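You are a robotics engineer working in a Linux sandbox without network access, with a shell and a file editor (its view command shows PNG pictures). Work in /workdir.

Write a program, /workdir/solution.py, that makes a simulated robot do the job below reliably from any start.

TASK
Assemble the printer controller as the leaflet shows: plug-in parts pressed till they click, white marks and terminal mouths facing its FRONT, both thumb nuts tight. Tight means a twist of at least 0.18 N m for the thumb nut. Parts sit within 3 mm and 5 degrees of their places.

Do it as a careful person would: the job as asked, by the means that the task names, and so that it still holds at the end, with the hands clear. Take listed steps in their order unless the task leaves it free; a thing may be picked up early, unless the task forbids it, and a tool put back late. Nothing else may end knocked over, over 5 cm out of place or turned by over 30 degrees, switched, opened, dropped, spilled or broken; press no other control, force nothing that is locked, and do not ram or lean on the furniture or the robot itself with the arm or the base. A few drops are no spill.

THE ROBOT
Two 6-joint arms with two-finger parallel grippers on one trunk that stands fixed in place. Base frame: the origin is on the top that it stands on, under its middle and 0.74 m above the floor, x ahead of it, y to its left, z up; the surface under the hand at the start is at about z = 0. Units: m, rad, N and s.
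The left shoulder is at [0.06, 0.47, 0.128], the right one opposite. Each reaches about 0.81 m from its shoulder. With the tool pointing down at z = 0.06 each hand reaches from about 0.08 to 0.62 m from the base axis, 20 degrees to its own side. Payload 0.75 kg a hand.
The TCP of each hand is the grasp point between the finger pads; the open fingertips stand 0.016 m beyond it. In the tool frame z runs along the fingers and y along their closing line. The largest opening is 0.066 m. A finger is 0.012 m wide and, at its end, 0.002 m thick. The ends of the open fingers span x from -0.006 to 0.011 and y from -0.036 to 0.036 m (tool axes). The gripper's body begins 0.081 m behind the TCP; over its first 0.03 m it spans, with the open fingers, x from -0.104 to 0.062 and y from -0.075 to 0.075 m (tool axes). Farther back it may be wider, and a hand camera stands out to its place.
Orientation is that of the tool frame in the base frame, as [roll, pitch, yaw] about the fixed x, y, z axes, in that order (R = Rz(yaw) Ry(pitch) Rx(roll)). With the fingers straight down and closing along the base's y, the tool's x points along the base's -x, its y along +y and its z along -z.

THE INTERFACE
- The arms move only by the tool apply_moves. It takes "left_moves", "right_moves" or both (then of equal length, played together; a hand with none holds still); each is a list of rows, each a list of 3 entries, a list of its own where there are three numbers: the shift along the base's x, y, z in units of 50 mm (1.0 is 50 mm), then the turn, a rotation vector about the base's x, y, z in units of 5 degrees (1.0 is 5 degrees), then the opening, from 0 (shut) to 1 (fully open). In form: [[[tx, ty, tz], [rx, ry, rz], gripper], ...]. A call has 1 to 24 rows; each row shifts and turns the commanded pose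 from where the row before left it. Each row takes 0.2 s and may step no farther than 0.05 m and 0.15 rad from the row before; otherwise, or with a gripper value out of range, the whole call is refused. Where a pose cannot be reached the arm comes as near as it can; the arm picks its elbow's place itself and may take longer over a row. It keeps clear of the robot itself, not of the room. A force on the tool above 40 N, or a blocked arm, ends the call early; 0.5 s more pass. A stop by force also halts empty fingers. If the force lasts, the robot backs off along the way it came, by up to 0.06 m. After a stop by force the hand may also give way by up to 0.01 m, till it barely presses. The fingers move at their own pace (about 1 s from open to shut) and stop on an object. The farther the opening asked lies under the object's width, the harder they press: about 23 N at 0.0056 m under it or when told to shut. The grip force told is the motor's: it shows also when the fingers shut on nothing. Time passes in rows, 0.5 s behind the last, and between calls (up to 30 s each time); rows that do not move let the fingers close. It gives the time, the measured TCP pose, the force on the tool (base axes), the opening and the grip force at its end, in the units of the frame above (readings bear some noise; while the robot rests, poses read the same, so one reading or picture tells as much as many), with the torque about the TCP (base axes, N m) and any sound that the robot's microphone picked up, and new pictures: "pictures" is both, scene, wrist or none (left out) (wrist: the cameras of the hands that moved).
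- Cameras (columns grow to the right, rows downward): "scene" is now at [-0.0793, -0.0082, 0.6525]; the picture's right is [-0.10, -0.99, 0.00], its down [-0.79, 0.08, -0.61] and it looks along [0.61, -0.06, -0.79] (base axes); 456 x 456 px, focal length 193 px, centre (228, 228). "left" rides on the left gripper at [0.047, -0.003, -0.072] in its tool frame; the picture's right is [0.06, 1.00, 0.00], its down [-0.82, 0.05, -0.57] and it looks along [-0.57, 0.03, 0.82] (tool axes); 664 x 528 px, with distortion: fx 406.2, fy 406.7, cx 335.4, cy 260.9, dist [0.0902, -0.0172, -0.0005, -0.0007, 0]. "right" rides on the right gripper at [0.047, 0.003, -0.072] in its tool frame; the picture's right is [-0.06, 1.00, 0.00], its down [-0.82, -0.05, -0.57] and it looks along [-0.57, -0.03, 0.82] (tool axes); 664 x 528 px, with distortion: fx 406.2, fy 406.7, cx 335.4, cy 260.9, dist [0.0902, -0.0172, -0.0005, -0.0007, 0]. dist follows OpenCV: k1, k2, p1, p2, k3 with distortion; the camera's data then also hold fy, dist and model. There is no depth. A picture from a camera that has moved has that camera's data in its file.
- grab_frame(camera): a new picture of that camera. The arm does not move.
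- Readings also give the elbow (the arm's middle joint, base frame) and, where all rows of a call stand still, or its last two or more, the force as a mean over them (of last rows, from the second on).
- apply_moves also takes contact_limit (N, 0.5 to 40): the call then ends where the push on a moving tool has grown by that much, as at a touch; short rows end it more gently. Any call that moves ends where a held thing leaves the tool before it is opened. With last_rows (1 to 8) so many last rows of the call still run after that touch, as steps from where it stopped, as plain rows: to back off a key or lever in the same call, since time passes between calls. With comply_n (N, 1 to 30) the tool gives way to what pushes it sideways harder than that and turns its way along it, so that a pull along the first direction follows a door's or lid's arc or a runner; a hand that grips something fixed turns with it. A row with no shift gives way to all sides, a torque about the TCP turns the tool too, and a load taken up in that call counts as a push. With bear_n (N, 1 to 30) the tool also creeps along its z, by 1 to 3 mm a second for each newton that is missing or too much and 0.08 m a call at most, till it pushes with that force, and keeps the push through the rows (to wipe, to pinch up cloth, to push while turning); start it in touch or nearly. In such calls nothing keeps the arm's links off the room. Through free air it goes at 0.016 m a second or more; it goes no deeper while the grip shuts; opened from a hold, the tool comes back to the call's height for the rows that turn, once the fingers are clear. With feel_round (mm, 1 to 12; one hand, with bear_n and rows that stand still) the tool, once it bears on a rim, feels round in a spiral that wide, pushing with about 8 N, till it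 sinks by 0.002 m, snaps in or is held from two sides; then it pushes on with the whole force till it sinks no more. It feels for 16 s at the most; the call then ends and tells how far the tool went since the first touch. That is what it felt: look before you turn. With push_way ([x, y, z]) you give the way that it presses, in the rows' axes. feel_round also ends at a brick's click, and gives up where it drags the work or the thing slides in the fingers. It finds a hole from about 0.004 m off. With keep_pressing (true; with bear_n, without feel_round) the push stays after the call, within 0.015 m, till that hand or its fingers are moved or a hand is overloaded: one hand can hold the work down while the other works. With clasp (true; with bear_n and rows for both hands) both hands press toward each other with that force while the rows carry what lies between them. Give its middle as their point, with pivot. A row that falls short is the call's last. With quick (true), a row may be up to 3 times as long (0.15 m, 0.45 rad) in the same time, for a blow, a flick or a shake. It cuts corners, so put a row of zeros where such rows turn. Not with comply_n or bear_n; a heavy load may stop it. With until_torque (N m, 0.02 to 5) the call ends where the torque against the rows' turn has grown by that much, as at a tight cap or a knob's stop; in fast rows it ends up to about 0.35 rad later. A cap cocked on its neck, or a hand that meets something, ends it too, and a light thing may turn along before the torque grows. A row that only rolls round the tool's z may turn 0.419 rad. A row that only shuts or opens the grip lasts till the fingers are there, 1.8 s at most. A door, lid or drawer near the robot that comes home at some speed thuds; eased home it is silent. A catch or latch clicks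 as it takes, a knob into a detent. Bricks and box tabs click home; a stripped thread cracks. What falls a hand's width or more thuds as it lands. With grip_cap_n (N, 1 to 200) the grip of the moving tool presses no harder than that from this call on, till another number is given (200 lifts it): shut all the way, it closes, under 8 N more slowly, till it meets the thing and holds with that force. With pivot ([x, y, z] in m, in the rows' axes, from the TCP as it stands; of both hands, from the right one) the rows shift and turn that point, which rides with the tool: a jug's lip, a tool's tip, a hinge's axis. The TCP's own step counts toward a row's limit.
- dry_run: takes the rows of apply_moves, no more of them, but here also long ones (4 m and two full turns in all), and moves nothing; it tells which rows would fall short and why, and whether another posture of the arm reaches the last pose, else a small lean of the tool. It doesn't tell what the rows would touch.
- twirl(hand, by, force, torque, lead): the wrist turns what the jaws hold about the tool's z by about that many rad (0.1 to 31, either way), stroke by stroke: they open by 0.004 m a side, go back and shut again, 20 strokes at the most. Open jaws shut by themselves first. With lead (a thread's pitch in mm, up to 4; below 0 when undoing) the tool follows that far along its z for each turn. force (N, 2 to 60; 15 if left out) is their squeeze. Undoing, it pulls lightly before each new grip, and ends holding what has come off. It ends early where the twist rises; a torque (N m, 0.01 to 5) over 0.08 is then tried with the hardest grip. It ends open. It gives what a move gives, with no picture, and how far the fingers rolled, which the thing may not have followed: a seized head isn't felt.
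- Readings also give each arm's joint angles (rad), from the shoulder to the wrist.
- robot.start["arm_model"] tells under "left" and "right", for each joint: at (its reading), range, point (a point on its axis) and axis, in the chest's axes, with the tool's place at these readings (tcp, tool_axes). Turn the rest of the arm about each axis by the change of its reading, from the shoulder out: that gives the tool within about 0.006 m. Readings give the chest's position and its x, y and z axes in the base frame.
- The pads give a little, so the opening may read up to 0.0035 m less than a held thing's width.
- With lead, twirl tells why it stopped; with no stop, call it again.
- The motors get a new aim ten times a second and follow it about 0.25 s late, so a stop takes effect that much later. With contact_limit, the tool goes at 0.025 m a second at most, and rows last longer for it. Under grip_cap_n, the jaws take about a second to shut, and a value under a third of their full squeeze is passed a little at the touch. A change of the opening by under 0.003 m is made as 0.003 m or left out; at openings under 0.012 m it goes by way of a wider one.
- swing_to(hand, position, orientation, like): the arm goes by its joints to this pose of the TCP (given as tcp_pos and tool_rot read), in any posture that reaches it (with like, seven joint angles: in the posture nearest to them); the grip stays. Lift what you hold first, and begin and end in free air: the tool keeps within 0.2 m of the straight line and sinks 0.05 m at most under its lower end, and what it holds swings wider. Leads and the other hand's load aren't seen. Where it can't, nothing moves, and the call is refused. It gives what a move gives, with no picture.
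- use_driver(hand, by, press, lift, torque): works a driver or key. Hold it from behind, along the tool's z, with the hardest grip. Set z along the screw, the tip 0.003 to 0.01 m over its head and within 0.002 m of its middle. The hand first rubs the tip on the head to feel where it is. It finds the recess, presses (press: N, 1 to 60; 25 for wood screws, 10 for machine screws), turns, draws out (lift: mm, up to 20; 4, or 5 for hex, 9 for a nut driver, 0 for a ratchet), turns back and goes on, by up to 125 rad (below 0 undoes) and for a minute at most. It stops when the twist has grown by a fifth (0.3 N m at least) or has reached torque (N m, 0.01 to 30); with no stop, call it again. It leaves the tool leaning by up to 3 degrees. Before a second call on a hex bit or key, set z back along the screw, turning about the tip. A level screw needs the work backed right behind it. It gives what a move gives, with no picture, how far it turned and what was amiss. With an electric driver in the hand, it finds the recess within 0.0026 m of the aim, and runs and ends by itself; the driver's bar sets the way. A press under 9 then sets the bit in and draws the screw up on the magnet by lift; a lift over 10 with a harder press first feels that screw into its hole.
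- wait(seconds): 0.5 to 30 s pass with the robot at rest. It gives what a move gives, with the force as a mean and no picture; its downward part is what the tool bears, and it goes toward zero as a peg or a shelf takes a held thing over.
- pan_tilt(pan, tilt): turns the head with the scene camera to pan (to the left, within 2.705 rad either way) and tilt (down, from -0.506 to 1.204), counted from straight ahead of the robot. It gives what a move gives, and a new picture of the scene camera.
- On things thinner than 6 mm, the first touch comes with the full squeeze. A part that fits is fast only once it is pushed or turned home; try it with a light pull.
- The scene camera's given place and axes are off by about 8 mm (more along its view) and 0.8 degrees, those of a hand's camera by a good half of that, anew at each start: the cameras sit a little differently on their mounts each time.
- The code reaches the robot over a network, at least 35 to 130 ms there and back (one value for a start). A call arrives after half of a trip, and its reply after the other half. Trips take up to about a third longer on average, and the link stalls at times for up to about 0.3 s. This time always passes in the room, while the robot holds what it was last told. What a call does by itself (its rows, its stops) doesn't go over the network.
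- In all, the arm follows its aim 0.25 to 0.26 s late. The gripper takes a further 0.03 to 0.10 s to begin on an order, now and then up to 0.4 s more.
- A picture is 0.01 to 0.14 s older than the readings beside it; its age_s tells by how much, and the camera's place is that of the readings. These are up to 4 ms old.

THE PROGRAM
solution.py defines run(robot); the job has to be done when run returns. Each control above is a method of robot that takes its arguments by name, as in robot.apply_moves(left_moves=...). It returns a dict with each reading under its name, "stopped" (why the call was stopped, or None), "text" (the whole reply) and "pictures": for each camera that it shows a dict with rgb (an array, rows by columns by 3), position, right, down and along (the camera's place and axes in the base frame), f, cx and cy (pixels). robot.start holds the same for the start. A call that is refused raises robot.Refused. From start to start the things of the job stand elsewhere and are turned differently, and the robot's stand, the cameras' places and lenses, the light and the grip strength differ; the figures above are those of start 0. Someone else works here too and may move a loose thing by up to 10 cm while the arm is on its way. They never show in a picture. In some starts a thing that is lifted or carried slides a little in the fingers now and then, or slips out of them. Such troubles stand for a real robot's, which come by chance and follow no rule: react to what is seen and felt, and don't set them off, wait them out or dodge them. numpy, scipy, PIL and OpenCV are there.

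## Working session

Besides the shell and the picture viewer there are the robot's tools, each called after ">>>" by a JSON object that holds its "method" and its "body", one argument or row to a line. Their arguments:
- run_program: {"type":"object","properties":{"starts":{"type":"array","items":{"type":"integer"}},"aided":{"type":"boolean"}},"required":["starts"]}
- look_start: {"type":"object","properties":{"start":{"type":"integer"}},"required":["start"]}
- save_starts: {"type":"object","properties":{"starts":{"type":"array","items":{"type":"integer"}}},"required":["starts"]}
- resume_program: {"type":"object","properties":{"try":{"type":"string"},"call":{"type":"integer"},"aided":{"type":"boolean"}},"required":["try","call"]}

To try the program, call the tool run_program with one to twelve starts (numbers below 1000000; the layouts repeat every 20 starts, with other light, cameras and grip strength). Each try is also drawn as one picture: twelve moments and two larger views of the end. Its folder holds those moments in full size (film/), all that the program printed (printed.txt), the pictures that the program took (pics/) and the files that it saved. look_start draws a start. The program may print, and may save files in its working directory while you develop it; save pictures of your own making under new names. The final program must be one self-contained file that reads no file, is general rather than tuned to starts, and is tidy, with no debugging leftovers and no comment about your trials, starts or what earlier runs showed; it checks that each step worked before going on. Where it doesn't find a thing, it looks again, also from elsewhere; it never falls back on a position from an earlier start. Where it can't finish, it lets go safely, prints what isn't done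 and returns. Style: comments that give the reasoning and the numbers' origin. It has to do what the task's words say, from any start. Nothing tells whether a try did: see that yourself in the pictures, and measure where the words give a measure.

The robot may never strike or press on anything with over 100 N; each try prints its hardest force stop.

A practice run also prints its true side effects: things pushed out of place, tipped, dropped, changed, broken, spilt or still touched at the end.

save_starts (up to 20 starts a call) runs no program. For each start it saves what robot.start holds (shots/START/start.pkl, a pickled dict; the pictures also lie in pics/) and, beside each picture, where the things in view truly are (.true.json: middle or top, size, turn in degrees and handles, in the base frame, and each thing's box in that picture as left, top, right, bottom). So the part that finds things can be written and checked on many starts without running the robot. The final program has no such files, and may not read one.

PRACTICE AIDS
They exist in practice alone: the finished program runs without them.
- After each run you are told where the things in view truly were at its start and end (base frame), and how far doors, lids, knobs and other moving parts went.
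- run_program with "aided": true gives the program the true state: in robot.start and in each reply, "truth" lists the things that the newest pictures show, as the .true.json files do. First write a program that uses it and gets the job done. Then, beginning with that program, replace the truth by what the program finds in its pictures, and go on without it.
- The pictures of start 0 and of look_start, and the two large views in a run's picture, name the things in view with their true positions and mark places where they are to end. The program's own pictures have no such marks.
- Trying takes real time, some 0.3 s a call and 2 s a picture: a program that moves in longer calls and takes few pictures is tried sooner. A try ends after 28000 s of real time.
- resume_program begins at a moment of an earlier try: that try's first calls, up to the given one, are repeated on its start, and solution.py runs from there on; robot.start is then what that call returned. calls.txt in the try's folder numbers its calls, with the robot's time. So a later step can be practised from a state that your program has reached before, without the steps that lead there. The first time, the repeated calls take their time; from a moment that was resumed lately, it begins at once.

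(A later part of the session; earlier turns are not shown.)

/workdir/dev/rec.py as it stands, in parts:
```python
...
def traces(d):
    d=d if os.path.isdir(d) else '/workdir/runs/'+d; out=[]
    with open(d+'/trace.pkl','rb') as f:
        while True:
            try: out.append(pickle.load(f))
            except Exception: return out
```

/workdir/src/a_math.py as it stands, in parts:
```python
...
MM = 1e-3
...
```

```bash
cd /workdir; cat src/m_job.py
```

```text
# -------------------------------------------------------------------- job

class Seat:
    """A part's place: x, y and z in mm from the middle of the board's top.

    entry is how far above that the part first meets the socket's rim or the stud's end.
    """

    def __init__(self, kind, x, y, z, entry):
        self.kind, self.on_board, self.entry = kind, pose(p=np.array([x, y, z]) * MM), entry * MM


BOARD_ON_CHASSIS = pose(p=.016 * Z)
# In the leaflet's order. Within its step 4 the red fuse goes first: the blue one would be in the leaning hand's way.
SEATS = ([Seat(MAIN_BOARD, 0, 0, 0, 52)] + [Seat(DRIVER, *socket, 1.5, 5.5) for socket in DRIVER_SOCKETS]
         + [Seat(RED_FUSE, *RED_SOCKET, 1.5, 6), Seat(BLUE_FUSE, *BLUE_SOCKET, 1.5, 6), Seat(MODULE, *MODULE_SOCKET, 1.5, 5.5)]
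         + [Seat(TERMINAL, *socket, .8, 6.7) for socket in TERMINAL_SOCKETS]
         + [Seat(PILLAR, *stud, 0, 50) for stud in STUDS] + [Seat(FAN_BRIDGE, 0, 40, 34, 16)]
         + [Seat(NUT, *stud, 38, 12) for stud in STUDS])
LARGE = {MAIN_BOARD: "board", FAN_BRIDGE: "bridge"}
CATCH = 3 * MM      # a plug sinks freely into its socket till it is this far from home
TWIST = .25         # N m as read: the 0.18 asked for, 0.04 of the joint's friction and some to spare
STROKE = 2.8        # rad to either side, of the last joint's 3.05


class Job(Bench):
    """The assembly, seat by seat. Each move begins with a fresh look, so any of them can simply be done again."""

    def __init__(self, robot):
        super().__init__(robot)
        self.done, self.racks = [], {}
        self.move = None        # the move whose part is in the fingers
        self.focus = None       # the kind and the place last worked on: where to look after a mishap
        # Of the seat now being filled:
        self.offered = False    # whether a part may be in it
        self.presses = 0        # full presses on its plug
        self.tight = False      # whether its nut has borne the full twist
        self.handled = []       # places where its parts were put down or gave trouble, and what that counts

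    @property
    def snapped(self):
        return any(arm.snaps for arm in self.arms.values())

    # ---- seeing

    def place_of(self, seat):
        """Sockets are where the board has come to lie; the studs belong to the chassis."""
        board = self.mounted[0][1] if seat.kind in PLUGS else BOARD_ON_CHASSIS
        return self.places["chassis"] @ board @ seat.on_board

    def sight_seat(self, seat, shots):
        """The seat's pose as these pictures have it, which takes in the small errors of the arm that took them.

        The board has some play in the chassis, so only the one that bears the seat is fitted.
        """
        chassis, whole = self.places["chassis"], self.solid_of("chassis")
        leeway = (.005, .005, .001, .003, .003, .03)
        fit = Fit(whole, shots, chassis, (12, 8, 5, 3), leeway)
        trace("chassis", T=fit.T, T0=chassis, agreed=fit.agreed, count=fit.count)  #dev
        if fit.count < 150:     # hidden by what the hand holds
            return self.place_of(seat)
        if fit.agreed < .35:
            raise Trouble("the chassis is not where it was")
        things = [CHASSIS] + [moved(kind.pieces, T) for kind, T in self.mounted]
        solid = Solid(things.pop(int(seat.kind in PLUGS)), 1.2, sum(things, []))
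        fine = Fit(solid, shots, fit.T, (4, 3, 2), (.001, .001, .0004, .002, .002, .005))
        trace("chassis", T=fine.T, T0=fit.T, agreed=fine.agreed, count=fine.count)  #dev
        self.places["chassis"] = flat(*fit.T[:2, 3], KIT_TOP, yaw_of(fit.T))
        return (fine.T if fine.count > 100 and fine.agreed > .5 else fit.T) @ inv(self.places["chassis"]) @ self.place_of(seat)

    def choose(self, kind):
        """A loose part of this kind, freshly seen from near by; best the one last handled."""
        if kind in LARGE:
            return Part(kind, self.find_again(LARGE[kind]))
        searches = self.searches(kind)
        for _ in range(60):
            known = [part for part in self.parts if part.kind is kind]
            if known:
                part = max(known, key=lambda part: part.agreed + part.worth / 2 - part.tilt / 4 + self.urgency(part))
                part = self.inspect(part.middle, kind)
                if part:
                    return part
            elif next(searches, False) is False:
                break
        raise Hopeless(f"no {kind.name} is to be found")

    def urgency(self, part):
        """A part that lies on the board goes first, then one that was just put down; one that gave trouble goes last."""
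        on_board = (abs(app(inv(self.places["chassis"]), part.middle)[:2]) < [.1, .066]).all()
        return 4 * on_board + sum(worth for point, worth in self.handled if norm(point - part.middle) < .02)

    def see_held(self):
        """Look how the part sits in the fingers; returns the picture without the part's pixels."""
        move = self.move
        arm, shot = move.arm, move.arm.look()
        if arm.width < move.width - 4 * MM:
            raise Trouble(f"the {move.kind.name} has slipped")
        if not move.compare(shot):
            raise Trouble(f"it is unclear how the {move.kind.name} sits in the fingers")
        shot.hide(move.kind.pieces, inv(arm.mount) @ move.held)
        arm.load = app(move.held, move.kind.skin)
        return shot

    # ---- taking and putting

    def backed_off(self, move, tool, by):
        """The tool pose drawn back along the fingers till their ends are this far short of the part."""
        points = app(move.held, move.kind.skin)
        return tool @ pose(p=(points[norm(points[:, :2]) < .025, 2].min() - TIP[2] - by) * Z)

    def grip(self, part, move):
        """Go to the part, look once more, since it may have been moved meanwhile, and close on it."""
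        arm, kind = move.arm, move.kind
        self.make_way_for(arm)
        arm.set_opening(move.width + 2 * move.gap)
        arm.travel(self.room(), arm.joints_for(self.backed_off(move, move.start @ move.grasp, .02)))
        fit = Fit(kind.solid, [arm.look()], move.start, (6, 4, 3, 2), (.0007, .02))
        trace("before", T=fit.T, T0=move.start, agreed=fit.agreed, count=fit.count)  #dev
        if fit.agreed < .35:
            raise Trouble(f"the {kind.name} is not where it was")
        tool = fit.T @ move.grasp
        near = self.backed_off(move, tool, .004)
        arm.slide_to(near, .006)
        arm.settle(near, up=3 * MM)
        for T in blend(near, tool, [.6, 1]):
            arm.slide_to(T, .004)
        arm.settle(tool, side=1.2 * MM, tries=5)
        arm.opening = 0
        shot = arm.look()
        miss = gap_between(inv(arm.tool) @ fit.T, move.held, TIP) * [1, 0, 1, 0, 1, 0]
        trace("gripped", width=arm.width, due=move.width, slip=miss)  #dev
        if not move.fits_fingers or norm(miss[:3]) > 5 * MM:
            self.let_go(move, move.gap)
            raise Trouble(f"the fingers missed the {kind.name}")
        move.held = nudge(move.held, miss, TIP)
        move.memorise(shot)
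        arm.load, self.move = app(move.held, kind.skin), move
        self.parts = [other for other in self.parts if other is not part]
        self.absent = LARGE.get(kind)

    def let_go(self, move, gap):
        arm = move.arm
        arm.push(0)
        arm.set_opening(max(move.width, arm.width) + 2 * gap)
        arm.load, self.move = np.zeros((0, 3)), None
        arm.slide_to(self.backed_off(move, arm.tool, .006), .005)

    def best_end(self, ends, extra=0):
        """Of these poses of the part, the one that suits the hand best as it now holds it; None if none will do."""
        move = self.move
        tools = ends @ inv(move.held)
        cost = (hand_cost(self.room(), tools, np.full(len(ends), move.width + 2 * RELEASE_GAP)) + reach_cost(move.arm, tools)
                + extra - .3 * (norm(gap_between(ends, move.end, move.end[:3, 3])[:, 3:]) < .1))
        return cost.argmin() if np.isfinite(cost.min()) else None

    def somewhere(self):
        """Where to put the held part down if it can't go where it was meant to."""
        move = self.move
        if move.kind in LARGE:
            ends = self.racks[LARGE[move.kind]] @ move.kind.alike
            return ends[self.best_end(ends) or 0]
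        rests = [(release, 1 - tipping + tilt) for rest, tipping in move.kind.rests for release, tilt in move.kind.releases(rest, tipping)]
        rests.append((move.kind.on_floor((move.arm.tool @ move.held)[:3, :3]), 3))
        rests.append((move.kind.on_floor(DOWN @ move.held[:3, :3]), 4))
        places = [flat(*spot, yaw) for spot in self.spots() for yaw in np.arange(12) * 30 * DEG]
        ends = np.array([place @ rest for place in places for rest, _ in rests])
        k = self.best_end(ends, np.tile([cost for _, cost in rests], len(places)))
        return move.start if k is None else ends[k]

    def set_down(self, end, watching=True):
        move = self.move
        arm = move.arm
        arm.travel(self.room(), arm.joints_for(shifted(end, .025 * Z) @ inv(move.held)))
        if watching:
            self.see_held()
            # Where a slide has brought the fingers too near the floor, the part may drop a little.
            ends = shifted(end, np.arange(4)[:, None] * MM * Z)
            k = self.best_end(ends, np.arange(4))
            if k is None:
                raise Trouble(f"the {move.kind.name} has turned in the fingers")
            end = ends[k]
        tool = end @ inv(move.held)
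        arm.slide_to(shifted(tool, .006 * Z), .005)
        arm.settle(shifted(tool, .005 * Z), side=2 * MM, up=2 * MM)
        arm.slide_to(shifted(tool, -MM * Z), .002)
        arm.settle(shifted(tool, -.5 * MM * Z), side=2 * MM, tries=3)
        self.let_go(move, GAPS[0])
        self.leave(move.kind, end)
        self.handled.append((app(end, move.kind.middle), 2))
        arm.withdraw(self.room())

    def leave(self, kind, T):
        """Note that a part now lies loose about here."""
        self.focus = kind, app(T, kind.middle)
        if kind in LARGE:
            self.places[LARGE[kind]], self.absent = T, None
        else:
            self.parts.append(Part(kind, T))

    # ---- seating

    def line_up(self, seat):
        """Bring the part just over its seat, looking at both on the way down; returns the part's pose when seated."""
        move, place = self.move, self.place_of(seat)
        arm, turn = move.arm, None
        # The first look is from above the studs' ends, in case the chassis has been moved.
        for height in (max(.056 - seat.on_board[2, 3], seat.entry + .012), seat.entry + .004, seat.entry + .004):
            held, k = move.held, self.best_end(shifted(place, 2 * MM * Z) @ move.kind.turns)
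            if k is None:
                raise Trouble(f"the {move.kind.name} cannot be seated as it is held")
            first, turn, move.end = turn is None, move.kind.turns[k], place @ move.kind.turns[k]
            tools = shifted(move.end, np.linspace(height, seat.entry + .004, 8)[:, None] * Z) @ inv(held)
            tool = tools[arm.usable(arm.joints_for(tools), -.1).argmax()]
            if norm(tool[:3, 3] - arm.tool[:3, 3]) > .005 or first:
                arm.travel(self.room(), arm.joints_for(tool))
            if not first:
                arm.settle(tool, held[:3, 3], up=1.5 * MM)
            seen = self.sight_seat(seat, [self.see_held()])
            shift, place = norm(seen[:3, 3] - place[:3, 3]), seen
            if not first and move.held is held and shift < 2 * MM:
                break
        return place @ turn

    def enter(self, seat):
        """Lower the part into its socket or onto its stud; whether it went in."""
        move = self.move
        arm, move.end = move.arm, self.line_up(seat)
        tool = shifted(move.end, (seat.entry + .002) * Z) @ inv(move.held)
        arm.settle(tool, app(move.held @ inv(move.end), move.foot), side=.4 * MM, tries=10)
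        self.note("hover")  #dev
        self.offered = True
        arm.slide_to(shifted(tool, -.006 * Z), .002)
        self.note("lowered")  #dev
        if seat.kind is NUT:
            arm.slide_to(shifted(tool, -.009 * Z), .002)
            arm.push(2)
            self.note("borne")  #dev
            return move.offset[2] < seat.entry - 3 * MM
        # On the rim it would stay at the entry, but for the hand's give of about 0.1 mm a newton.
        inside = seat.entry - (1.7 * MM if seat.kind in PLUGS else 3.5 * MM)
        for options in ({"rows": 6}, {"feel_round": 2.5}):
            if move.offset[2] > inside - MM:
                arm.bear(5, **options)
                self.note("borne")  #dev
            if move.offset[2] < inside or arm.snaps:
                # Beside its socket it would sink, too, and deeper.
                return arm.snaps or norm(move.offset[:2]) < 4.5 * MM and move.offset[2] > -MM
        return False

    def note(self, what):  #dev
        move = self.move; C = pose(self.places["chassis"][:3, :3], move.end[:3, 3])  #dev
        trace("state", what=what, T=inv(C) @ move.arm.tool @ move.held @ inv(move.end) @ C, text=move.arm.reply["text"], stopped=move.arm.reply["stopped"])  #dev

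    def turned_about_foot(self, turn):
        return nudge(self.move.arm.tool, np.r_[0, 0, 0, turn], self.move.foot + self.move.offset)

    def press(self):
        """Press a plug till it snaps home; at most 25 N are needed, and the robot stops at 40 N.

        One that is cocked jams, so it is rocked in small steps to take it through the upright.
        """
        move = self.move
        arm = move.arm
        if arm.snaps or angle(arm.tool[:3, 2], -Z) > PRESSING_LEAN + 3 * DEG:
            return
        self.presses += 1
        arm.bear(28, rows=12)
        self.note("pressed")  #dev
        upright = arm.tool[:3, :3]
        for lean in (0, 3, 6, 9, 0, -3, -6, -9, 0):
            if not arm.snaps and -2 * CATCH < move.offset[2] < CATCH + MM:
                step = lean * DEG + rotvec(upright @ arm.tool[:3, :3].T) @ upright[:, 1]
                arm.bear(27, rows=5 if lean else 10, to=self.turned_about_foot(step * upright[:, 1]))
                self.note("rocked")  #dev
        arm.ease()

    def insert(self, seat):
        move = self.move
        arm, kind = move.arm, move.kind
        for _ in range(3):
            if self.enter(seat):
                if kind in LARGE:
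                    self.see_held()     # with only one hole on its stud it would have turned in the fingers
                move.docked = True
                if kind in PLUGS:
                    self.press()
                if kind not in PLUGS or arm.snaps or move.offset[2] < CATCH + 2 * MM:
                    break
            move.docked = False
            arm.withdraw(self.room())
        else:
            raise Trouble(f"the {kind.name} does not go in")
        if kind is NUT:
            self.screw_down()
        elif kind not in PLUGS:
            # The board has still to pass the chassis's rim, 2.5 mm above its seat.
            over = shifted(move.end, 4.5 * MM * Z) @ inv(move.held)
            arm.slide_to(over, .004)
            arm.settle(over, move.held[:3, 3], side=.5 * MM, tries=4)
            self.note("over")  #dev
            arm.bear(4, rows=6)
            self.note("down")  #dev

    def stays_on_nut(self, since):
        """Fingers that slip round a nut soon wander off it."""
        arm = self.move.arm
        return arm.width > self.move.width - 3.5 * MM and norm((arm.tool - since)[:2, 3]) < 4 * MM

    def tighten(self):
        """Go on in small steps and read the twist after each, as with a torque wrench; whether it was reached."""
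        arm = self.move.arm
        start, twists = arm.tool, []
        while len(twists) < 14 and arm.q[5] < STROKE + .15 and self.stays_on_nut(start):
            arm.roll(.04)
            twists.append(arm.twist)
            trace("twist", twist=arm.twist, q=arm.q[5], lag=arm.slack[5], width=arm.width, off=(arm.tool - start)[:3, 3])  #dev
            # Single readings scatter by 0.03 N m.
            if len(twists) > 2 and np.mean(twists[-3:]) > TWIST:
                return True
        return False

    def screw_down(self):
        """Turn the nut, stroke by stroke, till it bears the twist. It takes about six turns.

        The last joint alone does it, nearly a turn a stroke: the robot's own twirl lets the soft arm wander off the nut.
        """
        move = self.move
        arm, axis, turned = move.arm, move.end[:3, 3].copy(), 0
        for _ in range(14):
            if turned < 2 * np.pi:      # till the thread has surely taken
                arm.push(2)
            grips = [arm.tool]
            while arm.q[5] < STROKE - .1:
                before = arm.q[5]
                snug = arm.roll(min(STROKE - before, .7), .14, until_torque=.16)
                turned += arm.q[5] - before
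                if not self.stays_on_nut(grips[-1]):
                    break
                grips.append(arm.tool)
                if snug:
                    self.tight = self.tighten()
                    if self.tight:
                        return
                    break
            # The soft arm yields to the shut fingers, so each grip tells where the nut lies along its closing line.
            across = np.array(grips)[:, :2, 1]
            misses = np.sum(across * (np.array(grips)[:, :2, 3] - axis[:2]), 1)
            axis[:2] += np.linalg.solve(across.T @ across + .5 * np.eye(2), across.T @ misses)
            trace("stroke", turned=turned, axis=axis - move.end[:3, 3], grips=len(grips), misses=misses)  #dev
            arm.set_opening(move.width + .01)
            for back in (-STROKE - arm.q[5], 0):
                # The fingers' ends stay 7 mm above the bridge, level with the knob's lower part.
                level = turn_onto(arm.tool[:3, 2], -Z) @ arm.tool[:3, :3]
                tool = pose(level, axis + (TIP[2] + .007) * Z - (not back) * level @ NUT_AXIS)
                if not back or norm((tool - arm.tool)[:2, 3]) > 2.5 * MM or arm.tool[2, 3] < tool[2, 3] - 3 * MM:
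                    arm.settle(tool, side=.8 * MM, up=2 * MM, tries=5)
                if back:
                    arm.roll(back)
            arm.set_opening(0)
            self.note("regripped")  #dev
            if not move.fits_fingers:
                raise Trouble("the fingers missed the thumb nut")

    # ---- checking

    def sight_in_seat(self, seat):
        """The part that is in the seat or stands in its mouth, and the seat's pose as the same pictures have it."""
        kind, nominal = seat.kind, self.place_of(seat)
        self.parts = [part for part in self.parts if norm(part.middle - app(nominal, kind.middle)) > .012]
        leans = pose(rot(grid(*[np.arange(-2, 3) * 7 * DEG] * 2, [0])))
        tries = [shifted(lean, CATCH * .7 * Z) for lean in leans[::1 if kind in FUSES else 12]] if kind in PLUGS else []
        tries += [pose(p=lift * Z) for lift in (0, CATCH, seat.entry)]
        if kind in (DRIVER, MODULE) and not self.snapped:       # back to front, a keyed plug stops short
            tries += [T @ HALF_TURN for T in tries]
        shots = []
        for _ in range(2):
            shots = self.close_shots(app(nominal, kind.middle), 2, .2 if kind in LARGE else .14, shots,
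                                     [(kind.pieces, shifted(nominal, CATCH * Z))])
            clear = [copy.copy(shot) for shot in shots]
            for shot in clear:
                shot.hide(kind.pieces, inv(shot.T) @ nominal, 5)
            place = self.sight_seat(seat, clear)
            fit = max((Fit(kind.solid, shots, place @ T, (6, 4, 3, 2), (.001, .001, .002, .07, .07, .04), place[:3, 3]) for T in tries),
                      key=lambda fit: fit.merit)
            part = Part(kind, fit.T, agreed=fit.agreed)
            if kind is TERMINAL and not self.snapped and mouths_ahead(fit.T, shots) < 0:
                part.T = fit.T @ HALF_TURN
            # An empty socket of the part's colour also fits its edges, but lacks the colour above the rim.
            colour = np.mean([e.merit(kind, fit.T[None, :3, :3], part.middle[None]) for e in self.evidence(shots)]) if kind in PLUGS else 0
            trace("result", T=inv(place) @ part.T, agreed=fit.agreed, off=app(inv(place), part.middle) - kind.middle, colour=colour)  #dev
            if fit.agreed > .47 and colour > -5:
                return part, place
            if colour < -20:
                break
        return None, place

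    def check(self, seat):
        """Look at the seat. If its part is home, note that; if it only stands there, return it to be taken again."""
        kind, (part, place) = seat.kind, self.sight_in_seat(seat)
        if part is None:
            self.offered, self.absent = False, None
            raise Trouble(f"the {kind.name} is not in its seat")
        off, lean = app(inv(place), part.middle) - kind.middle, kind.apart(part.T, place)
        # The pictures are good to about 2 mm in height and 5 degrees; a plug's snap is the surer sign.
        if kind in PLUGS:
            home = self.snapped and off[2] < CATCH and lean < 12 * DEG or self.presses > 3 and off[2] < MM and lean < 4 * DEG
        else:
            home = off[2] < 2 * MM and lean < 4 * DEG and (kind is not NUT or self.tight)
        if not home or norm(off[:2]) > 2.5 * MM:
            if kind in LARGE:
                self.leave(kind, part.T)
            else:
                self.parts.append(part)
            return part
        T = inv(place) @ flat(*part.T[:2, 3], place[2, 3], yaw_of(part.T)) if kind in LARGE else np.eye(4)
        self.mounted.append((kind, inv(self.places["chassis"]) @ self.place_of(seat) @ T))
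        self.places.pop(LARGE.get(kind), None)
        self.absent = None
        self.done.append(seat)

    # ---- the steps

    def stands_in(self, part, seat):
        place = self.place_of(seat)
        off = app(inv(place), part.middle) - part.kind.middle
        return norm(off[:2]) < 4 * MM and off[2] < seat.entry - .5 * MM and part.kind.apart(part.T, place) < 25 * DEG

    def advance(self, seat, part, doubt):
        """Make one move of this part toward its seat."""
        kind = seat.kind
        self.focus, started = (kind, part.middle), kind in PLUGS + [NUT] and self.stands_in(part, seat)
        move = plan_move(list(self.arms.values()), self.room([part, LARGE.get(kind)]), part, self.place_of(seat),
                         [] if started else self.spots(), doubt)
        if move is None:
            raise Trouble(f"there is no way to take the {kind.name}")
        trace("move", name=kind.name, cost=move.cost, side=move.arm.side, start=move.start, end=move.end, grasp=move.grasp, final=move.final, gap=move.gap, width=move.width, tilt=part.tilt)  #dev
        arm = move.arm
        self.offered = move.docked = started
        if not started:
            self.left.snaps = self.right.snaps = 0
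        self.grip(part, move)
        if not started:
            arm.slide_to(shifted(arm.tool, .02 * Z), .005)
            arm.withdraw(self.room())
            self.see_held()
            if not move.final:
                return self.set_down(move.end)
            self.insert(seat)
        elif kind is NUT:
            self.screw_down()
        else:
            arm.slide_to(self.turned_about_foot(rotvec(turn_onto((arm.tool @ move.held)[:3, 2], Z))), .002)
            self.note("righted")  #dev
            self.press()
        self.leave_seat()

    def leave_seat(self):
        move = self.move
        self.let_go(move, RELEASE_GAP)
        self.focus = move.kind, app(move.end, move.kind.middle)
        move.arm.withdraw(Room([(move.kind.pieces, shifted(move.end, CATCH * Z))], self.room()))

    def get_clear(self):
        """Take the hands up, with what they hold unless it has gone or is in its seat."""
        move = self.move
        if move and move.docked:
            self.leave_seat()
        elif move and move.arm.width < min(move.width - 4 * MM, 2 * MM) + MM:
            move.arm.load, self.move = np.zeros((0, 3)), None
            self.leave(move.kind, flat(*(move.arm.tool @ move.held)[:2, 3], move.start[2, 3], yaw_of(move.arm.tool @ move.held)))
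        for arm in self.arms.values():
            arm.withdraw(self.room())

    def put_away(self):
        self.offered = False
        self.make_way_for(self.move.arm)
        self.move.compare(self.move.arm.look())
        self.set_down(self.somewhere(), False)

    def recover(self):
        """After a mishap: get clear, empty the hand, and look again at all that may have changed."""
        self.get_clear()
        self.find_again("chassis")
        if self.move:
            self.put_away()
        elif self.focus and self.focus[0] not in LARGE and not self.offered:
            self.handled.append((self.focus[1], -.5))
            self.look_round(self.focus[1])

    def fill(self, seat):
        self.offered, self.presses, self.tight, self.handled = False, 0, False, []
        troubled = False
        for attempt in range(20):
            try:
                if troubled:
                    self.recover()
                    troubled = False
                part = self.check(seat) if self.offered else None
                if seat in self.done:
                    return
                # Three moves are the most that a part usually needs.
                self.advance(seat, part or self.choose(seat.kind), .3 * max(attempt - 2, 0))
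            except (Trouble, self.robot.Refused) as trouble:
                print(f"{seat.kind.name}: {trouble}")
                trace("trouble", text=str(trouble))  #dev
                troubled = True
        raise Hopeless(f"the {seat.kind.name} could not be seated")

    def prepare(self):
        for _ in range(3):
            try:
                self.look_over()
                shots = self.calibrate()
                self.find_again("chassis")
                self.racks = dict(self.places)
                return self.survey(*self.USUAL, shots=[shot for shot in shots if shot.arm is self.right])
            except (Trouble, self.robot.Refused) as trouble:
                print(f"looking round: {trouble}")
                trace("trouble", text=str(trouble))  #dev
        raise Hopeless("the kit could not be made out")

    def finish(self):
        """Leave the hands empty and clear."""
        for _ in range(3):
            try:
                self.get_clear()
                if self.move:
                    self.put_away()
                for arm in self.arms.values():
                    self.park(arm)
                return
            except (Trouble, self.robot.Refused) as trouble:
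                print(f"clearing the hands: {trouble}")


def run(robot):
    job = Job(robot)
    try:
        job.prepare()
        for seat in SEATS:
            job.fill(seat)
    except Hopeless as reason:
        print(f"Given up: {reason}.")
    finally:
        if job.leaflet is not None:
            job.finish()
        missing = [seat.kind.name for seat in SEATS if seat not in job.done]
        print("Not done: " + ", ".join(missing) if missing else "The controller is assembled.")
```

```bash
cd /workdir/dev; cat lib.py; cat u3.py; cat tv.py; ls /workdir | head -50; ls /workdir/runs 2>/dev/null | tail -15
```

```text
import os; os.environ['OMP_NUM_THREADS']=os.environ['OPENBLAS_NUM_THREADS']='1'
import glob, pickle, time, sys
for _f in sorted(glob.glob('/workdir/src/*.py')): exec(compile(open(_f).read(),_f,'exec'))
from rec import load, pic, trace, traces
np.set_printoptions(precision=2,suppress=True,linewidth=200)
def save(n,im): cv2.imwrite('/workdir/pics/'+n+'.png',np.ascontiguousarray(im[:,:,::-1]))
def tile(ims,n):
    h=max(i.shape[0] for i in ims); w=max(i.shape[1] for i in ims)
    ims=[np.pad(i,((0,h-i.shape[0]),(0,w-i.shape[1]),(0,0))) for i in ims]; ims+=[np.zeros_like(ims[0])]*(-len(ims)%n)
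    return np.vstack([np.hstack(ims[k:k+n]) for k in range(0,len(ims),n)])
def readT(r,h): return pose(Rotation.from_euler('xyz',r[h+'_tool_rot']).as_matrix(),r[h+'_tcp_pos'])
def camT(p):
    u,_,v=np.linalg.svd(np.array([p['right'],p['down'],p['along']]).T); return pose(u@v,p['position'])
def draw(v,items=(),k=1,gamma=.75,im=None,at=None,half=60):
    "items: (solid,T world); at: crop round this world point"
    o=np.zeros(2); src=v.rgb
    if at is not None:
        o=np.clip(np.round(v.pixels(at)),0,v.size)-half; src=np.pad(src,((half,half),(half,half),(0,0)))[int(o[1])+half:int(o[1])+3*half,int(o[0])+half:int(o[0])+3*half]
    im=cv2.resize((255*(src/255.)**gamma).astype(np.uint8),None,fx=k,fy=k,interpolation=cv2.INTER_CUBIC)
    for S,T in items:
        M=inv(v.T)@T; i,n,m=S.edges(v,M)
        for u in (v.project(app(M,S.points[i]))-o+.5)*k-.5: cv2.circle(im,(int(round(u[0])),int(round(u[1]))),0,(255,255,0),-1)
    return im
def fitcad(make,P,free,sets,reaches=(4,3,3,2,2),step=1.,leeway=(.002,.05),prior=1.):
    "sets: [views,T,args]; poses free, shape shared"
    P=dict(P); nf=len(free)
    for reach in reaches:
        H=np.eye(nf)/prior**2; g=np.zeros(nf); ag=[]; cache={}
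        for st in sets:
            A=[];Bm=[];W=[];E=[]; vs,T,args=st[:3]; lw=st[3] if len(st)>3 else leeway
            f=Fit.__new__(Fit); f.T=T; f.pivot=None; pairs=[]
            for v,a in zip(vs,args or [()]*len(vs)):
                if a not in cache:
                    S=Solid(make(P,*a),step); d=[]
                    for k in free:
                        e=(Solid(make({**P,k:P[k]+.01},*a),1e3).ends-S.ends)/.01; d.append(e[S.edge,0]*(1-S.share[:,None])+e[S.edge,1]*S.share[:,None])
                    cache[a]=S,np.array(d).reshape(nf,-1,3)
                S,d=cache[a]
                if f.pivot is None: f.pivot=app(T,S.middle)
                M=inv(v.T)@T; i,n,m=S.edges(v,M)
                if len(i)<8: continue
                px=v.project(app(M,S.points[i])); off,sure=seek_edges(v,px,n,m,reach); e,J,_=f.misses(v,S.points[i],n,px+off[:,None]*n,sure)
                A.append(J); Bm.append(np.einsum('ni,kni->nk',J[:,:3]@T[:3,:3],d[:,i])); W.append(sure/(1+(e/max(.7,.4*reach))**2)**2/4); E.append(e)
            if not A: continue
            A,Bm,W,E=map(np.concatenate,(A,Bm,W,E)); Ai=np.linalg.inv(A.T@(A*W[:,None])+np.diag(np.repeat(lw,6//len(lw))**-2.)); C=A.T@(Bm*W[:,None]); b=A.T@(W*E)
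            H+=Bm.T@(Bm*W[:,None])-C.T@Ai@C; g+=Bm.T@(W*E)-C.T@Ai@b; ag.append((st,Ai,C,b,f.pivot,np.mean((abs(E)<1)&(W>.02))))
        dx=np.linalg.solve(H,g)
        for k,a in zip(free,dx): P[k]+=a
        for st,Ai,C,b,pv,_ in ag: st[1]=nudge(st[1],Ai@(b-C@dx),pv)
    sd=np.sqrt(np.diag(np.linalg.inv(H)))
    print(', '.join('%s=%.2f(%.2f)'%(k,P[k],s) for k,s in zip(free,sd))); print('agreed',np.round([a[-1] for a in ag],2)[:30])
    return P
def calibrated(s):
    L=load(f'009_start{s}'); c,places=pickle.load(open(f'/workdir/dev/cal{s}.pkl','rb')); arms={}
    for h,(m,e,w) in c.items(): a=arms[h]=Kinematics(h,m); a.set_errors(e); a.white=w
    return L,arms,places,lambda r,h: Shot(arms[h],pic(r,h),ik(h,readT(r,h)),r[h+'_grip_width'])
GOOD=(2,6,8,10,13,16,18,19)
def truth_parts(L,places):
    "true small parts, shifted into the calibrated frame"
    tr={}
    for r in L:
        for t in r.get('truth',[]):
            if max(t['size'])<.04: tr[(t['name'],*np.round(t['centre'],3))]=t
    b=[u for r in L for u in r.get('truth',[]) if u['name']=='main board'][0]; G=places['board']@inv(flat(*b['centre'][:2],.021,b['yaw']*DEG))
    return [dict(t,c=app(G,np.array(t['centre'])),a=t['yaw']*DEG+yaw_of(G)) for t in tr.values()]
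class Run:
    "a run with its calibration; R.shot(n) is the picture of call n"
    def __init__(s,run):
        s.L,s.tr=load(run),traces(run); c=[t for t in s.tr if t['kind'] in('ckpt','calibrated')][0]; s.places,s.leaflet=c['places'],c['leaflet']; s.arms={}
        for h,v in c['arms'].items(): a=s.arms[h]=Kinematics(h,v[0]); a.set_errors(v[1]); a.white=v[2]
        s.pics=[r['n'] for r in s.L if r['n'] and any(h in r['pictures'] for h in s.arms)]
    def shot(s,n):
        r=s.L[n]; h=[h for h in s.arms if h in r['pictures']][0]; return Shot(s.arms[h],pic(r,h),read_joints(r,h),r[h+'_grip_width'])
    def last(s,n,k=1): return [s.shot(m) for m in [m for m in s.pics if m<=n][-k:]]
    def of(s,kind): return [t for t in s.tr if t['kind']==kind]
KIND={k.name:k for k in KINDS+[MAIN_BOARD,FAN_BRIDGE]}
from t6 import *
import tracemalloc,resource
R=Run('027_start1'); b=B(as_arms(R),dict(R.places),[],R.leaflet); b.glances=0
class S: pass
def travel(self,room,goal,margin=16): self.route(room,goal,margin); self.q=goal
def look(self):
    s=S(); s.T=self.camera_at(self.q); return s
Arm.travel=travel; Arm.look=look; Arm.set_opening=lambda s,o:None
for p in ([.147,-.196,.011],[.05,-.3,.007],[.151,-.384,.007],[.3,-.2,.015],[.5,-.3,.007]):
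    p=np.array(p); sh=b.close_shots(p); print(p,[(int(angle(s.T[:3,3]-p,Z)/DEG),int(norm(s.T[:3,3]-p)/MM),int(np.arctan2(*(s.T[:3,3]-p)[1::-1])/DEG)) for s in sh])
print(rss()); n=R.of('stock')[0]['n']; shots=[s for s in R.last(n,R.of('stock')[0]['shots'])]; print(len(shots),rss())
Arm.look_from=lambda s,room,c,m: []
tracemalloc.start()
ts=b.take_stock
def take(s,p): print('before stock',rss(),np.array(tracemalloc.get_traced_memory())/1e6); tracemalloc.reset_peak(); ts(s,p)
b.take_stock=take
b.survey(*b.USUAL,shots=shots); print(rss(),np.array(tracemalloc.get_traced_memory())/1e6,len(b.parts)); tracemalloc.reset_peak()
for k in (0,1,6,9): 
    seat=SEATS[k]; p=[q for q in b.parts if q.kind is seat.kind] or [Part(MAIN_BOARD,b.places['board'])]
    plan_move(list(b.arms.values()),b.room([p[0],LARGE.get(seat.kind)]),p[0],b.place_of(seat),b.spots(),0); b.mounted=[(MAIN_BOARD,BOARD_ON_CHASSIS)]; print(k,rss(),np.array(tracemalloc.get_traced_memory())/1e6); tracemalloc.reset_peak()
"tv.py run [from_n [to_n]]: the trace in short"
from lib import *
import re
def g6(T,T0=np.eye(4),pivot=None):
    g=gap_between(T,T0,T0[:3,3] if pivot is None else pivot); return '[%.1f %.1f %.1f | %.0f %.0f %.0f]'%(*g[:3]/MM,*g[3:]/DEG)
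def said(t):
    return ' '.join(l for l in t.splitlines() if not re.match(r'(clock|left_|right_|chest|head|truth|picture|camera|(left|right) joint)',l))[:330]
if __name__=='__main__':
  run=sys.argv[1]; lo=int(sys.argv[2]) if len(sys.argv)>2 else 0; hi=int(sys.argv[3]) if len(sys.argv)>3 else 1e9
  for t in traces(run):
    k,n=t['kind'],t['n']
    if not lo<=n<=hi or k in('send','settle','rejected','calibrated') or k=='state' and t['what'] in('at','x','lowered','eased','regripped') or k in('chassis','found') and t['agreed']>.5 and not os.environ.get('ALL'): continue
    if k=='ckpt': print(n,'ckpt',t['done'],t.get('clock'))
    elif k=='stock': print(n,'stock',t['shots'],'; '.join('%s %.0f,%.0f,%.0f t%.0f w%.2f a%.2f l%.1f'%(p[0][:4],*p[1][:3,3]/MM,angle(p[1][:3,2],Z)/DEG,*p[2:]) for p in t['parts']))
    elif k=='move': print(n,'move',t['name'],t['side'],'final' if t['final'] else 'via','cost %.1f tilt %.0f lean %.0f/%.0f w %.1f gap %.1f'%(t['cost'],t['tilt']/DEG,angle((t['start']@t['grasp'])[:3,2],-Z)/DEG,angle((t['end']@t['grasp'])[:3,2],-Z)/DEG,t['width']/MM,t['gap']/MM),'tip',(app(t['grasp'],TIP)/MM).round().astype(int),'y',t['grasp'][:3,1].round().astype(int),'z',t['grasp'][:3,2].round(1))
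    elif k in('before','held','chassis','found'): print(n,k,g6(t['T'],t['T0']),'a %.2f n %d'%(t['agreed'],t['count']),'w %.1f near %.2f'%(t['width']/MM,t.get('near',0)) if 'width' in t else '')
    elif k=='gripped': print(n,k,'%.1f of %.1f'%(t['width']/MM,t['due']/MM),(t['slip'][:3]/MM).round(1))
    elif k=='state': print(n,t['what'],g6(t['T']),said(t['text'])[:110])
    elif k=='result': print(n,k,g6(t['T']),'a %.2f col %.0f'%(t['agreed'],t.get('colour',0)))
    elif k=='twist': print(n,k,'%.2f q %.2f lag %.3f w %.1f'%(t['twist'],t['q'],t['lag'],t['width']/MM),(t['off']/MM).round(1))
    elif k=='stroke': print(n,k,'%.1f'%t['turned'],(t['axis']/MM).round(1),t['grips'],(t['misses']/MM).round(1))
    elif k=='balked': print(n,k,t['q'].round(2),t['goal'].round(2),said(t['text'])[:150])
    elif k=='trouble': print(n,k,t['text'].replace('the commanded pose is now the measured one','').replace('(the readings are from after the stop)','')[-150:])
    else: print(n,k,*[(a,np.round(b,4)) if isinstance(b,(float,np.ndarray)) else b for a,b in t.items() if a not in('kind','n')])
dev
pics
runs
shots
solution.py
src
start0
027_start2
027_start5
027_start6
027_start8
027_start9
028_start10
028_start12
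028_start13
028_start16
028_start17
028_start18
028_start2
028_start5
028_start6
028_start8
```

```bash
cd /workdir/dev; cat t6.py; cat rec.py; cat ck.py; cat x4.py; cat mk.py; cat > u4.py <<'E'
from lib import *
for run in sys.argv[1:]:
    tr=traces(run); st=[t for t in tr if t['kind']=='stock'][0]
    print(run,len(st['parts']),[p[0][:5] for p in st['parts']].count('thumb'))
    for t in tr:
        if t['kind']=='rejected' and t['n']<=st['n']: print('   ',(t['point']/MM).round(),t['part'] and (t['part'][0],round(t['part'][1],2),round(t['part'][2],2)))
E
python u4.py 028_start10 028_start8 028_start2 027_start1
```

```text
from lib import *
class B(Job):
    def __init__(s,arms,places,parts,leaflet):
        s.arms,s.places,s.parts,s.leaflet,s.mounted,s.absent,s.hints=arms,places,parts,leaflet,[],None,[]; s.left,s.right=arms["left"],arms["right"]; s.left.snaps=s.right.snaps=0
def as_arms(R):
    out={}
    for h,k in R.arms.items():
        a=Arm.__new__(Arm); a.__dict__.update(k.__dict__); a.barred=np.full((1,5),9.); a.load=np.zeros((0,3)); a.opening=a.width=.066; a.q=Bench.PARKED[h]; out[h]=a
    return out
def chain_of(b,part,seat,show=True):
    out=[]; arms=list(b.arms.values())
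    for _ in range(6):
        m=plan_move(arms,b.room([part]),part,b.place_of(seat),b.spots(),0)
        if m is None: out.append('NONE'); break
        out.append('%.1f%s w%.0f %d>%d%s'%(m.cost,m.arm.side[0],m.width/MM,angle((m.start@m.grasp)[:3,2],-Z)/DEG,angle((m.end@m.grasp)[:3,2],-Z)/DEG,'!' if m.final else ' t%d'%(angle(m.end[:3,2],Z)/DEG)))
        if m.final: break
        T=m.end; rest=min((r for r,_ in part.kind.rests),key=lambda r:angle(T[2,:3],(r@part.kind.turns)[:,2,:3]).min()); k=angle(T[2,:3],(rest@part.kind.turns)[:,2,:3]).argmin()
        R=turn_onto(T[:3,:3]@(rest@part.kind.turns[k])[2,:3],Z)@T[:3,:3]; mid=app(T,part.kind.middle); part=Part(part.kind,pose(p=[*mid[:2],b.room([part]).height(mid)])@part.kind.on_floor(R))
    return ' | '.join(out)
def bench(run,upto):
    R=Run(run); b=B(as_arms(R),{k:R.places[k] for k in('kit','chassis')},[],R.leaflet); b.mounted=[(MAIN_BOARD,BOARD_ON_CHASSIS)]
    for s in SEATS[1:upto]: b.mounted.append((s.kind,inv(b.places['chassis'])@b.place_of(s)))
    return R,b
if __name__=='__main__':
  for k in map(int,sys.argv[1:]):
    R,b=bench('025_start10',k); seat=SEATS[k]; kind=seat.kind
    for rest,tip in kind.rests:
        for yaw in (0,120):
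            t=time.time(); print(kind.name,rest[:3,2].round(1),yaw,chain_of(b,Part(kind,flat(.2,-.33,0,yaw*DEG)@rest),seat),'%.0fs'%(time.time()-t),flush=True)
import pickle, time, numpy as np, cv2, glob, os
import ctypes; ctypes.CDLL('libc.so.6').mallopt(-3,2000000)
def strip(r):
    r=dict(r); r['pictures']={k:{a:b for a,b in p.items() if a!='rgb'} for k,p in (r.get('pictures') or {}).items()}; return r
class Rec:
    "records every call (without the pixels, which the run folder holds anyway)"
    def __init__(s,robot):
        live.append(s); s._r=robot; s.start=robot.start; s.Refused=robot.Refused; s._f=open('rec.pkl','wb'); s.tag=''; s.n=0; s.cap=None; s.clock=robot.start['clock']; s._put('start',{},robot.start)
    def _put(s,name,kw,r): pickle.dump((name,kw,strip(r) if isinstance(r,dict) else r,s.tag,time.time(),time.process_time()),s._f); s._f.flush()
    def __getattr__(s,name):
        def f(**kw):
            s.n+=1
            try: r=getattr(s._r,name)(**kw)
            except s.Refused as e: s._put(name,kw,str(e)); raise
            s._put(name,kw,r)
            s.clock=r.get('clock',s.clock)
            if s.cap and r.get('clock',0)>s.cap[0]: raise s.cap[1]()
            return r
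        return f
def load(d):
    d=d if os.path.isdir(d) else '/workdir/runs/'+d; out=[]
    with open(d+'/rec.pkl','rb') as f:
        while True:
            try: name,kw,r,tag,t,cpu=pickle.load(f)
            except Exception: break
            if not isinstance(r,dict): r={'refused':r,'pictures':{}}
            r.update(call=name,kw=kw,tag=tag,real=t,cpu=cpu,n=len(out),dir=d); out.append(r)
    for cam in ('scene','left','right'):
        for r,f in zip([r for r in out if cam in r['pictures']],sorted(glob.glob(d+'/pics/*_%s.png'%cam),key=lambda f:int(os.path.basename(f).split('_')[0]))): r['pictures'][cam]['file']=f
    return out
def pic(r,cam):
    p=dict(r['pictures'][cam]); p['rgb']=np.ascontiguousarray(cv2.imread(p['file'])[:,:,::-1]); return p
_t=None; live=[]
def trace(kind,**kw):
    global _t
    if not live: return
    if _t is None: _t=open('trace.pkl','wb')
    pickle.dump(dict(kw,kind=kind,n=live[0].n),_t); _t.flush()
def traces(d):
    d=d if os.path.isdir(d) else '/workdir/runs/'+d; out=[]
    with open(d+'/trace.pkl','rb') as f:
        while True:
            try: out.append(pickle.load(f))
            except Exception: return out
import pickle,glob,traceback
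ALL=KINDS+[MAIN_BOARD,FAN_BRIDGE]
def checkpoint(b):
    r=b.robot.wait(seconds=.5)
    for a in b.arms.values(): a.note(r)
    d=dict(arms={h:(a.given_mount,a.errors,a.white,a.slack,a.opening,a.aimed) for h,a in b.arms.items()},racks=b.racks,places=b.places,leaflet=b.leaflet,glances=b.glances,hints=b.hints,
      parts=[(ALL.index(p.kind),p.T,p.merit,p.agreed,p.lead) for p in b.parts],mounted=[(ALL.index(k),T) for k,T in b.mounted],done=[SEATS.index(s) for s in b.done],key=np.r_[r['left_tcp_pos'],r['right_tcp_pos'],r['clock']*1e-4])
    os.makedirs('/workdir/dev/ckpt',exist_ok=True); pickle.dump(d,open('/workdir/dev/ckpt/%d_%d.pkl'%(os.getpid(),r['clock']*10),'wb')); trace('ckpt',done=len(b.done),clock=r['clock'],**{k:d[k] for k in('arms','places','leaflet','parts','mounted')})
def restore(robot):
    r=robot.start
    if r['clock']<1: return None
    key=np.r_[r['left_tcp_pos'],r['right_tcp_pos'],r['clock']*1e-4]; d=min((pickle.load(open(f,'rb')) for f in glob.glob('/workdir/dev/ckpt/*.pkl')),key=lambda d:norm(d['key']-key)); print('restored',norm(d['key']-key))
    r['pictures']={h:dict(right=X,down=Y,along=Z,position=0*X) for h in SHOULDER}; b=Job(robot)
    for h,(m,e,w,s,o,*R) in d['arms'].items(): a=b.arms[h]; a.aimed=R[0] if R else None; a.given_mount,a.white,a.slack,a.opening=m,w,s,o; a.set_errors(e)
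    b.racks=d.get('racks',dict(d['places'])); b.places,b.leaflet,b.glances,b.hints=d['places'],d['leaflet'],d['glances'],d.get('hints',[]); b.parts=[Part(ALL[p[0]],*p[1:4]) for p in d['parts']]; b.mounted=[(ALL[k],T) for k,T in d['mounted']]; b.done=[SEATS[k] for k in d['done']]
    trace('ckpt',done=len(b.done),clock=r['clock'],**{k:d[k] for k in('arms','places','leaflet','parts','mounted')}); return b
class Cap(BaseException): pass
def layout(robot):
    d=[norm(np.array(pickle.load(open('/workdir/dev/tcps.pkl','rb'))[k])-robot.start['left_tcp_pos']) for k in range(20)]; return int(np.argmin(d))
def practise(robot,which,stop=True,cap=4500,each=1e9):
    b=restore(robot); robot.cap=(robot.start['clock']+cap,Cap)
    try:
        if b is None: b=Job(robot); b.prepare(); checkpoint(b)
        for k in which:
            seat=SEATS[k]
            if seat in b.done: continue
            trace('seat',k=k,name=seat.kind.name)
            def choose(kind,t0=robot.clock):
                if robot.clock>t0+each: raise Hopeless('too long')
                return Job.choose(b,kind)
            def check(seat,t0=robot.clock):
                if robot.clock>t0+each+100: raise Hopeless('too long')
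                return Job.check(b,seat)
            b.choose,b.check=choose,check
            try: b.fill(seat)
            except Hopeless as e:
                print(k,e); trace('trouble',text='HOPELESS %s'%e)
                if stop or k==0: return
                b.recover()
            checkpoint(b)
        b.finish()
    except Cap: print('capped'); trace('trouble',text='CAPPED')
    except Exception as e:
        print(traceback.format_exc()[-900:]); trace('trouble',text=traceback.format_exc()[-900:])
def run(robot):
    if layout(robot) in (5,8,10,13,16,18): practise(robot,[0,13,14,15,16,17,6,7],False,2500,600)
    else: practise(robot,range(13),False,2500,600)
"mk.py [exp.py]: solution.py = src + recording (+ experiment);  mk.py final: without the dev lines"
import glob,sys
s=''.join(open(f).read() for f in sorted(glob.glob('/workdir/src/*.py')))
if sys.argv[1:]==['final']: s=''.join(l for l in s.splitlines(True) if not l.rstrip().endswith('#dev'))
else:
    s="import os,sys; os.environ['OMP_NUM_THREADS']=os.environ['OPENBLAS_NUM_THREADS']='1'; sys.path.insert(0,'/workdir/dev')\nimport rec as _rec\ntrace=_rec.trace\n"+s
    for f in sys.argv[1:]: s+='\n\n'+open('/workdir/dev/'+f).read()
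    s+='\n\n_run=run\ndef run(robot): cv2.setNumThreads(1); _run(_rec.Rec(robot))\n'
open('/workdir/solution.py','w').write(s); compile(s,'s','exec'); print(len(s.splitlines()),'lines')
028_start10 14 0
    [331. 169.  28.] ('terminal block', np.float64(0.5), np.float64(0.45))
    [329. 157.  27.] ('terminal block', np.float64(0.49), np.float64(0.46))
    [261. 159.  30.] ('terminal block', np.float64(0.27), np.float64(0.16))
    [254. 193.  33.] ('terminal block', np.float64(0.36), np.float64(0.29))
    [302. 166.  29.] ('terminal block', np.float64(0.13), np.float64(0.08))
    [ -56. -430.   11.] ('thumb nut', np.float64(0.48), np.float64(0.08))
    [ -53. -442.    8.] ('thumb nut', np.float64(0.46), np.float64(0.04))
    [ -48. -421.    9.] ('thumb nut', np.float64(0.46), np.float64(0.1))
    [ -56. -415.   15.] ('thumb nut', np.float64(0.45), np.float64(0.05))
    [ -57. -453.   10.] ('thumb nut', np.float64(0.49), np.float64(0.05))
    [ 555. -195.   17.] ('pillar', np.float64(0.3), np.float64(0.16))
    [ 574. -195.   17.] ('pillar', np.float64(0.26), np.float64(0.15))
    [ 567. -195.   17.] ('pillar', np.float64(0.28), np.float64(0.14))
    [203. -49.  17.] ('pillar', np.float64(0.1), np.float64(0.61))
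    [ 542. -195.   17.] ('pillar', np.float64(0.16), np.float64(0.22))
028_start8 14 0
    [244. 197.  28.] ('terminal block', np.float64(0.36), np.float64(0.33))
    [290. 197.  28.] ('terminal block', np.float64(0.44), np.float64(0.3))
    [261. 197.  28.] ('terminal block', np.float64(0.38), np.float64(0.25))
    [274. 197.  28.] ('terminal block', np.float64(0.34), np.float64(0.23))
    [229. 197.  28.] ('terminal block', np.float64(0.36), np.float64(0.36))
    [ -56. -441.   11.] ('thumb nut', np.float64(0.48), np.float64(0.05))
    [ -55. -426.   12.] ('thumb nut', np.float64(0.48), np.float64(0.06))
    [ -46. -428.   11.] ('thumb nut', np.float64(0.49), np.float64(0.09))
    [ -51. -416.   15.] ('thumb nut', np.float64(0.48), np.float64(0.08))
    [ -56. -455.    9.] ('thumb nut', np.float64(0.44), np.float64(0.0))
    [ 67. -79.  11.] ('pillar', np.float64(0.35), np.float64(0.0))
    [ 70. -64.  12.] ('pillar', np.float64(0.33), np.float64(0.0))
    [ 67. -95.  11.] ('pillar', np.float64(0.34), np.float64(0.0))
    [-56.  99.  13.] ('pillar', np.float64(0.1), np.float64(0.13))
    [  64. -106.   11.] ('pillar', np.float64(0.24), np.float64(0.0))
028_start2 14 0
    [318. 177.  31.] ('terminal block', np.float64(0.32), np.float64(0.19))
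    [341. 178.  30.] ('terminal block', np.float64(0.36), np.float64(0.28))
    [330. 176.  29.] ('terminal block', np.float64(0.32), np.float64(0.16))
    [305. 176.  28.] ('terminal block', np.float64(0.34), np.float64(0.22))
    [316. 190.  29.] ('terminal block', np.float64(0.3), np.float64(0.16))
    [ -56. -443.   11.] ('thumb nut', np.float64(0.47), np.float64(0.05))
    [ -56. -429.   12.] ('thumb nut', np.float64(0.47), np.float64(0.07))
    [ -46. -431.   11.] ('thumb nut', np.float64(0.48), np.float64(0.1))
    [ -56. -418.   14.] ('thumb nut', np.float64(0.49), np.float64(0.11))
    [ -45. -418.   13.] ('thumb nut', np.float64(0.46), np.float64(0.09))
    [-57. 161.  18.] ('pillar', np.float64(0.26), np.float64(0.33))
    [-57. 144.  18.] ('pillar', np.float64(0.27), np.float64(0.2))
    [-57. 177.  18.] ('pillar', np.float64(0.31), np.float64(0.37))
    [-57. 189.  18.] ('pillar', np.float64(0.34), np.float64(0.42))
    [-57. 197.  18.] ('pillar', np.float64(0.31), np.float64(0.37))
027_start1 14 0
    [290. 153.  26.] ('terminal block', np.float64(0.28), np.float64(0.25))
    [275. 153.  25.] ('terminal block', np.float64(0.26), np.float64(0.17))
    [306. 156.  27.] ('terminal block', np.float64(0.23), np.float64(0.35))
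    [263. 154.  25.] ('terminal block', np.float64(0.22), np.float64(0.28))
    [339. 173.  18.] ('terminal block', np.float64(0.28), np.float64(0.37))
    [ -55. -430.   10.] ('thumb nut', np.float64(0.47), np.float64(0.07))
    [ -57. -449.   10.] ('thumb nut', np.float64(0.47), np.float64(0.04))
    [ -46. -438.    6.] ('thumb nut', np.float64(0.47), np.float64(0.06))
    [ -47. -420.   11.] ('thumb nut', np.float64(0.47), np.float64(0.07))
    [ -56. -460.    9.] ('thumb nut', np.float64(0.44), np.float64(0.0))
    [-57. 153.  18.] ('pillar', np.float64(0.64), np.float64(0.33))
    [-57. 138.  18.] ('pillar', np.float64(0.61), np.float64(0.34))
    [-57. 125.  18.] ('pillar', np.float64(0.52), np.float64(0.09))
    [ 575. -206.   18.] ('pillar', np.float64(0.42), np.float64(0.22))
    [ 563. -206.   18.] ('pillar', np.float64(0.41), np.float64(0.21))
```

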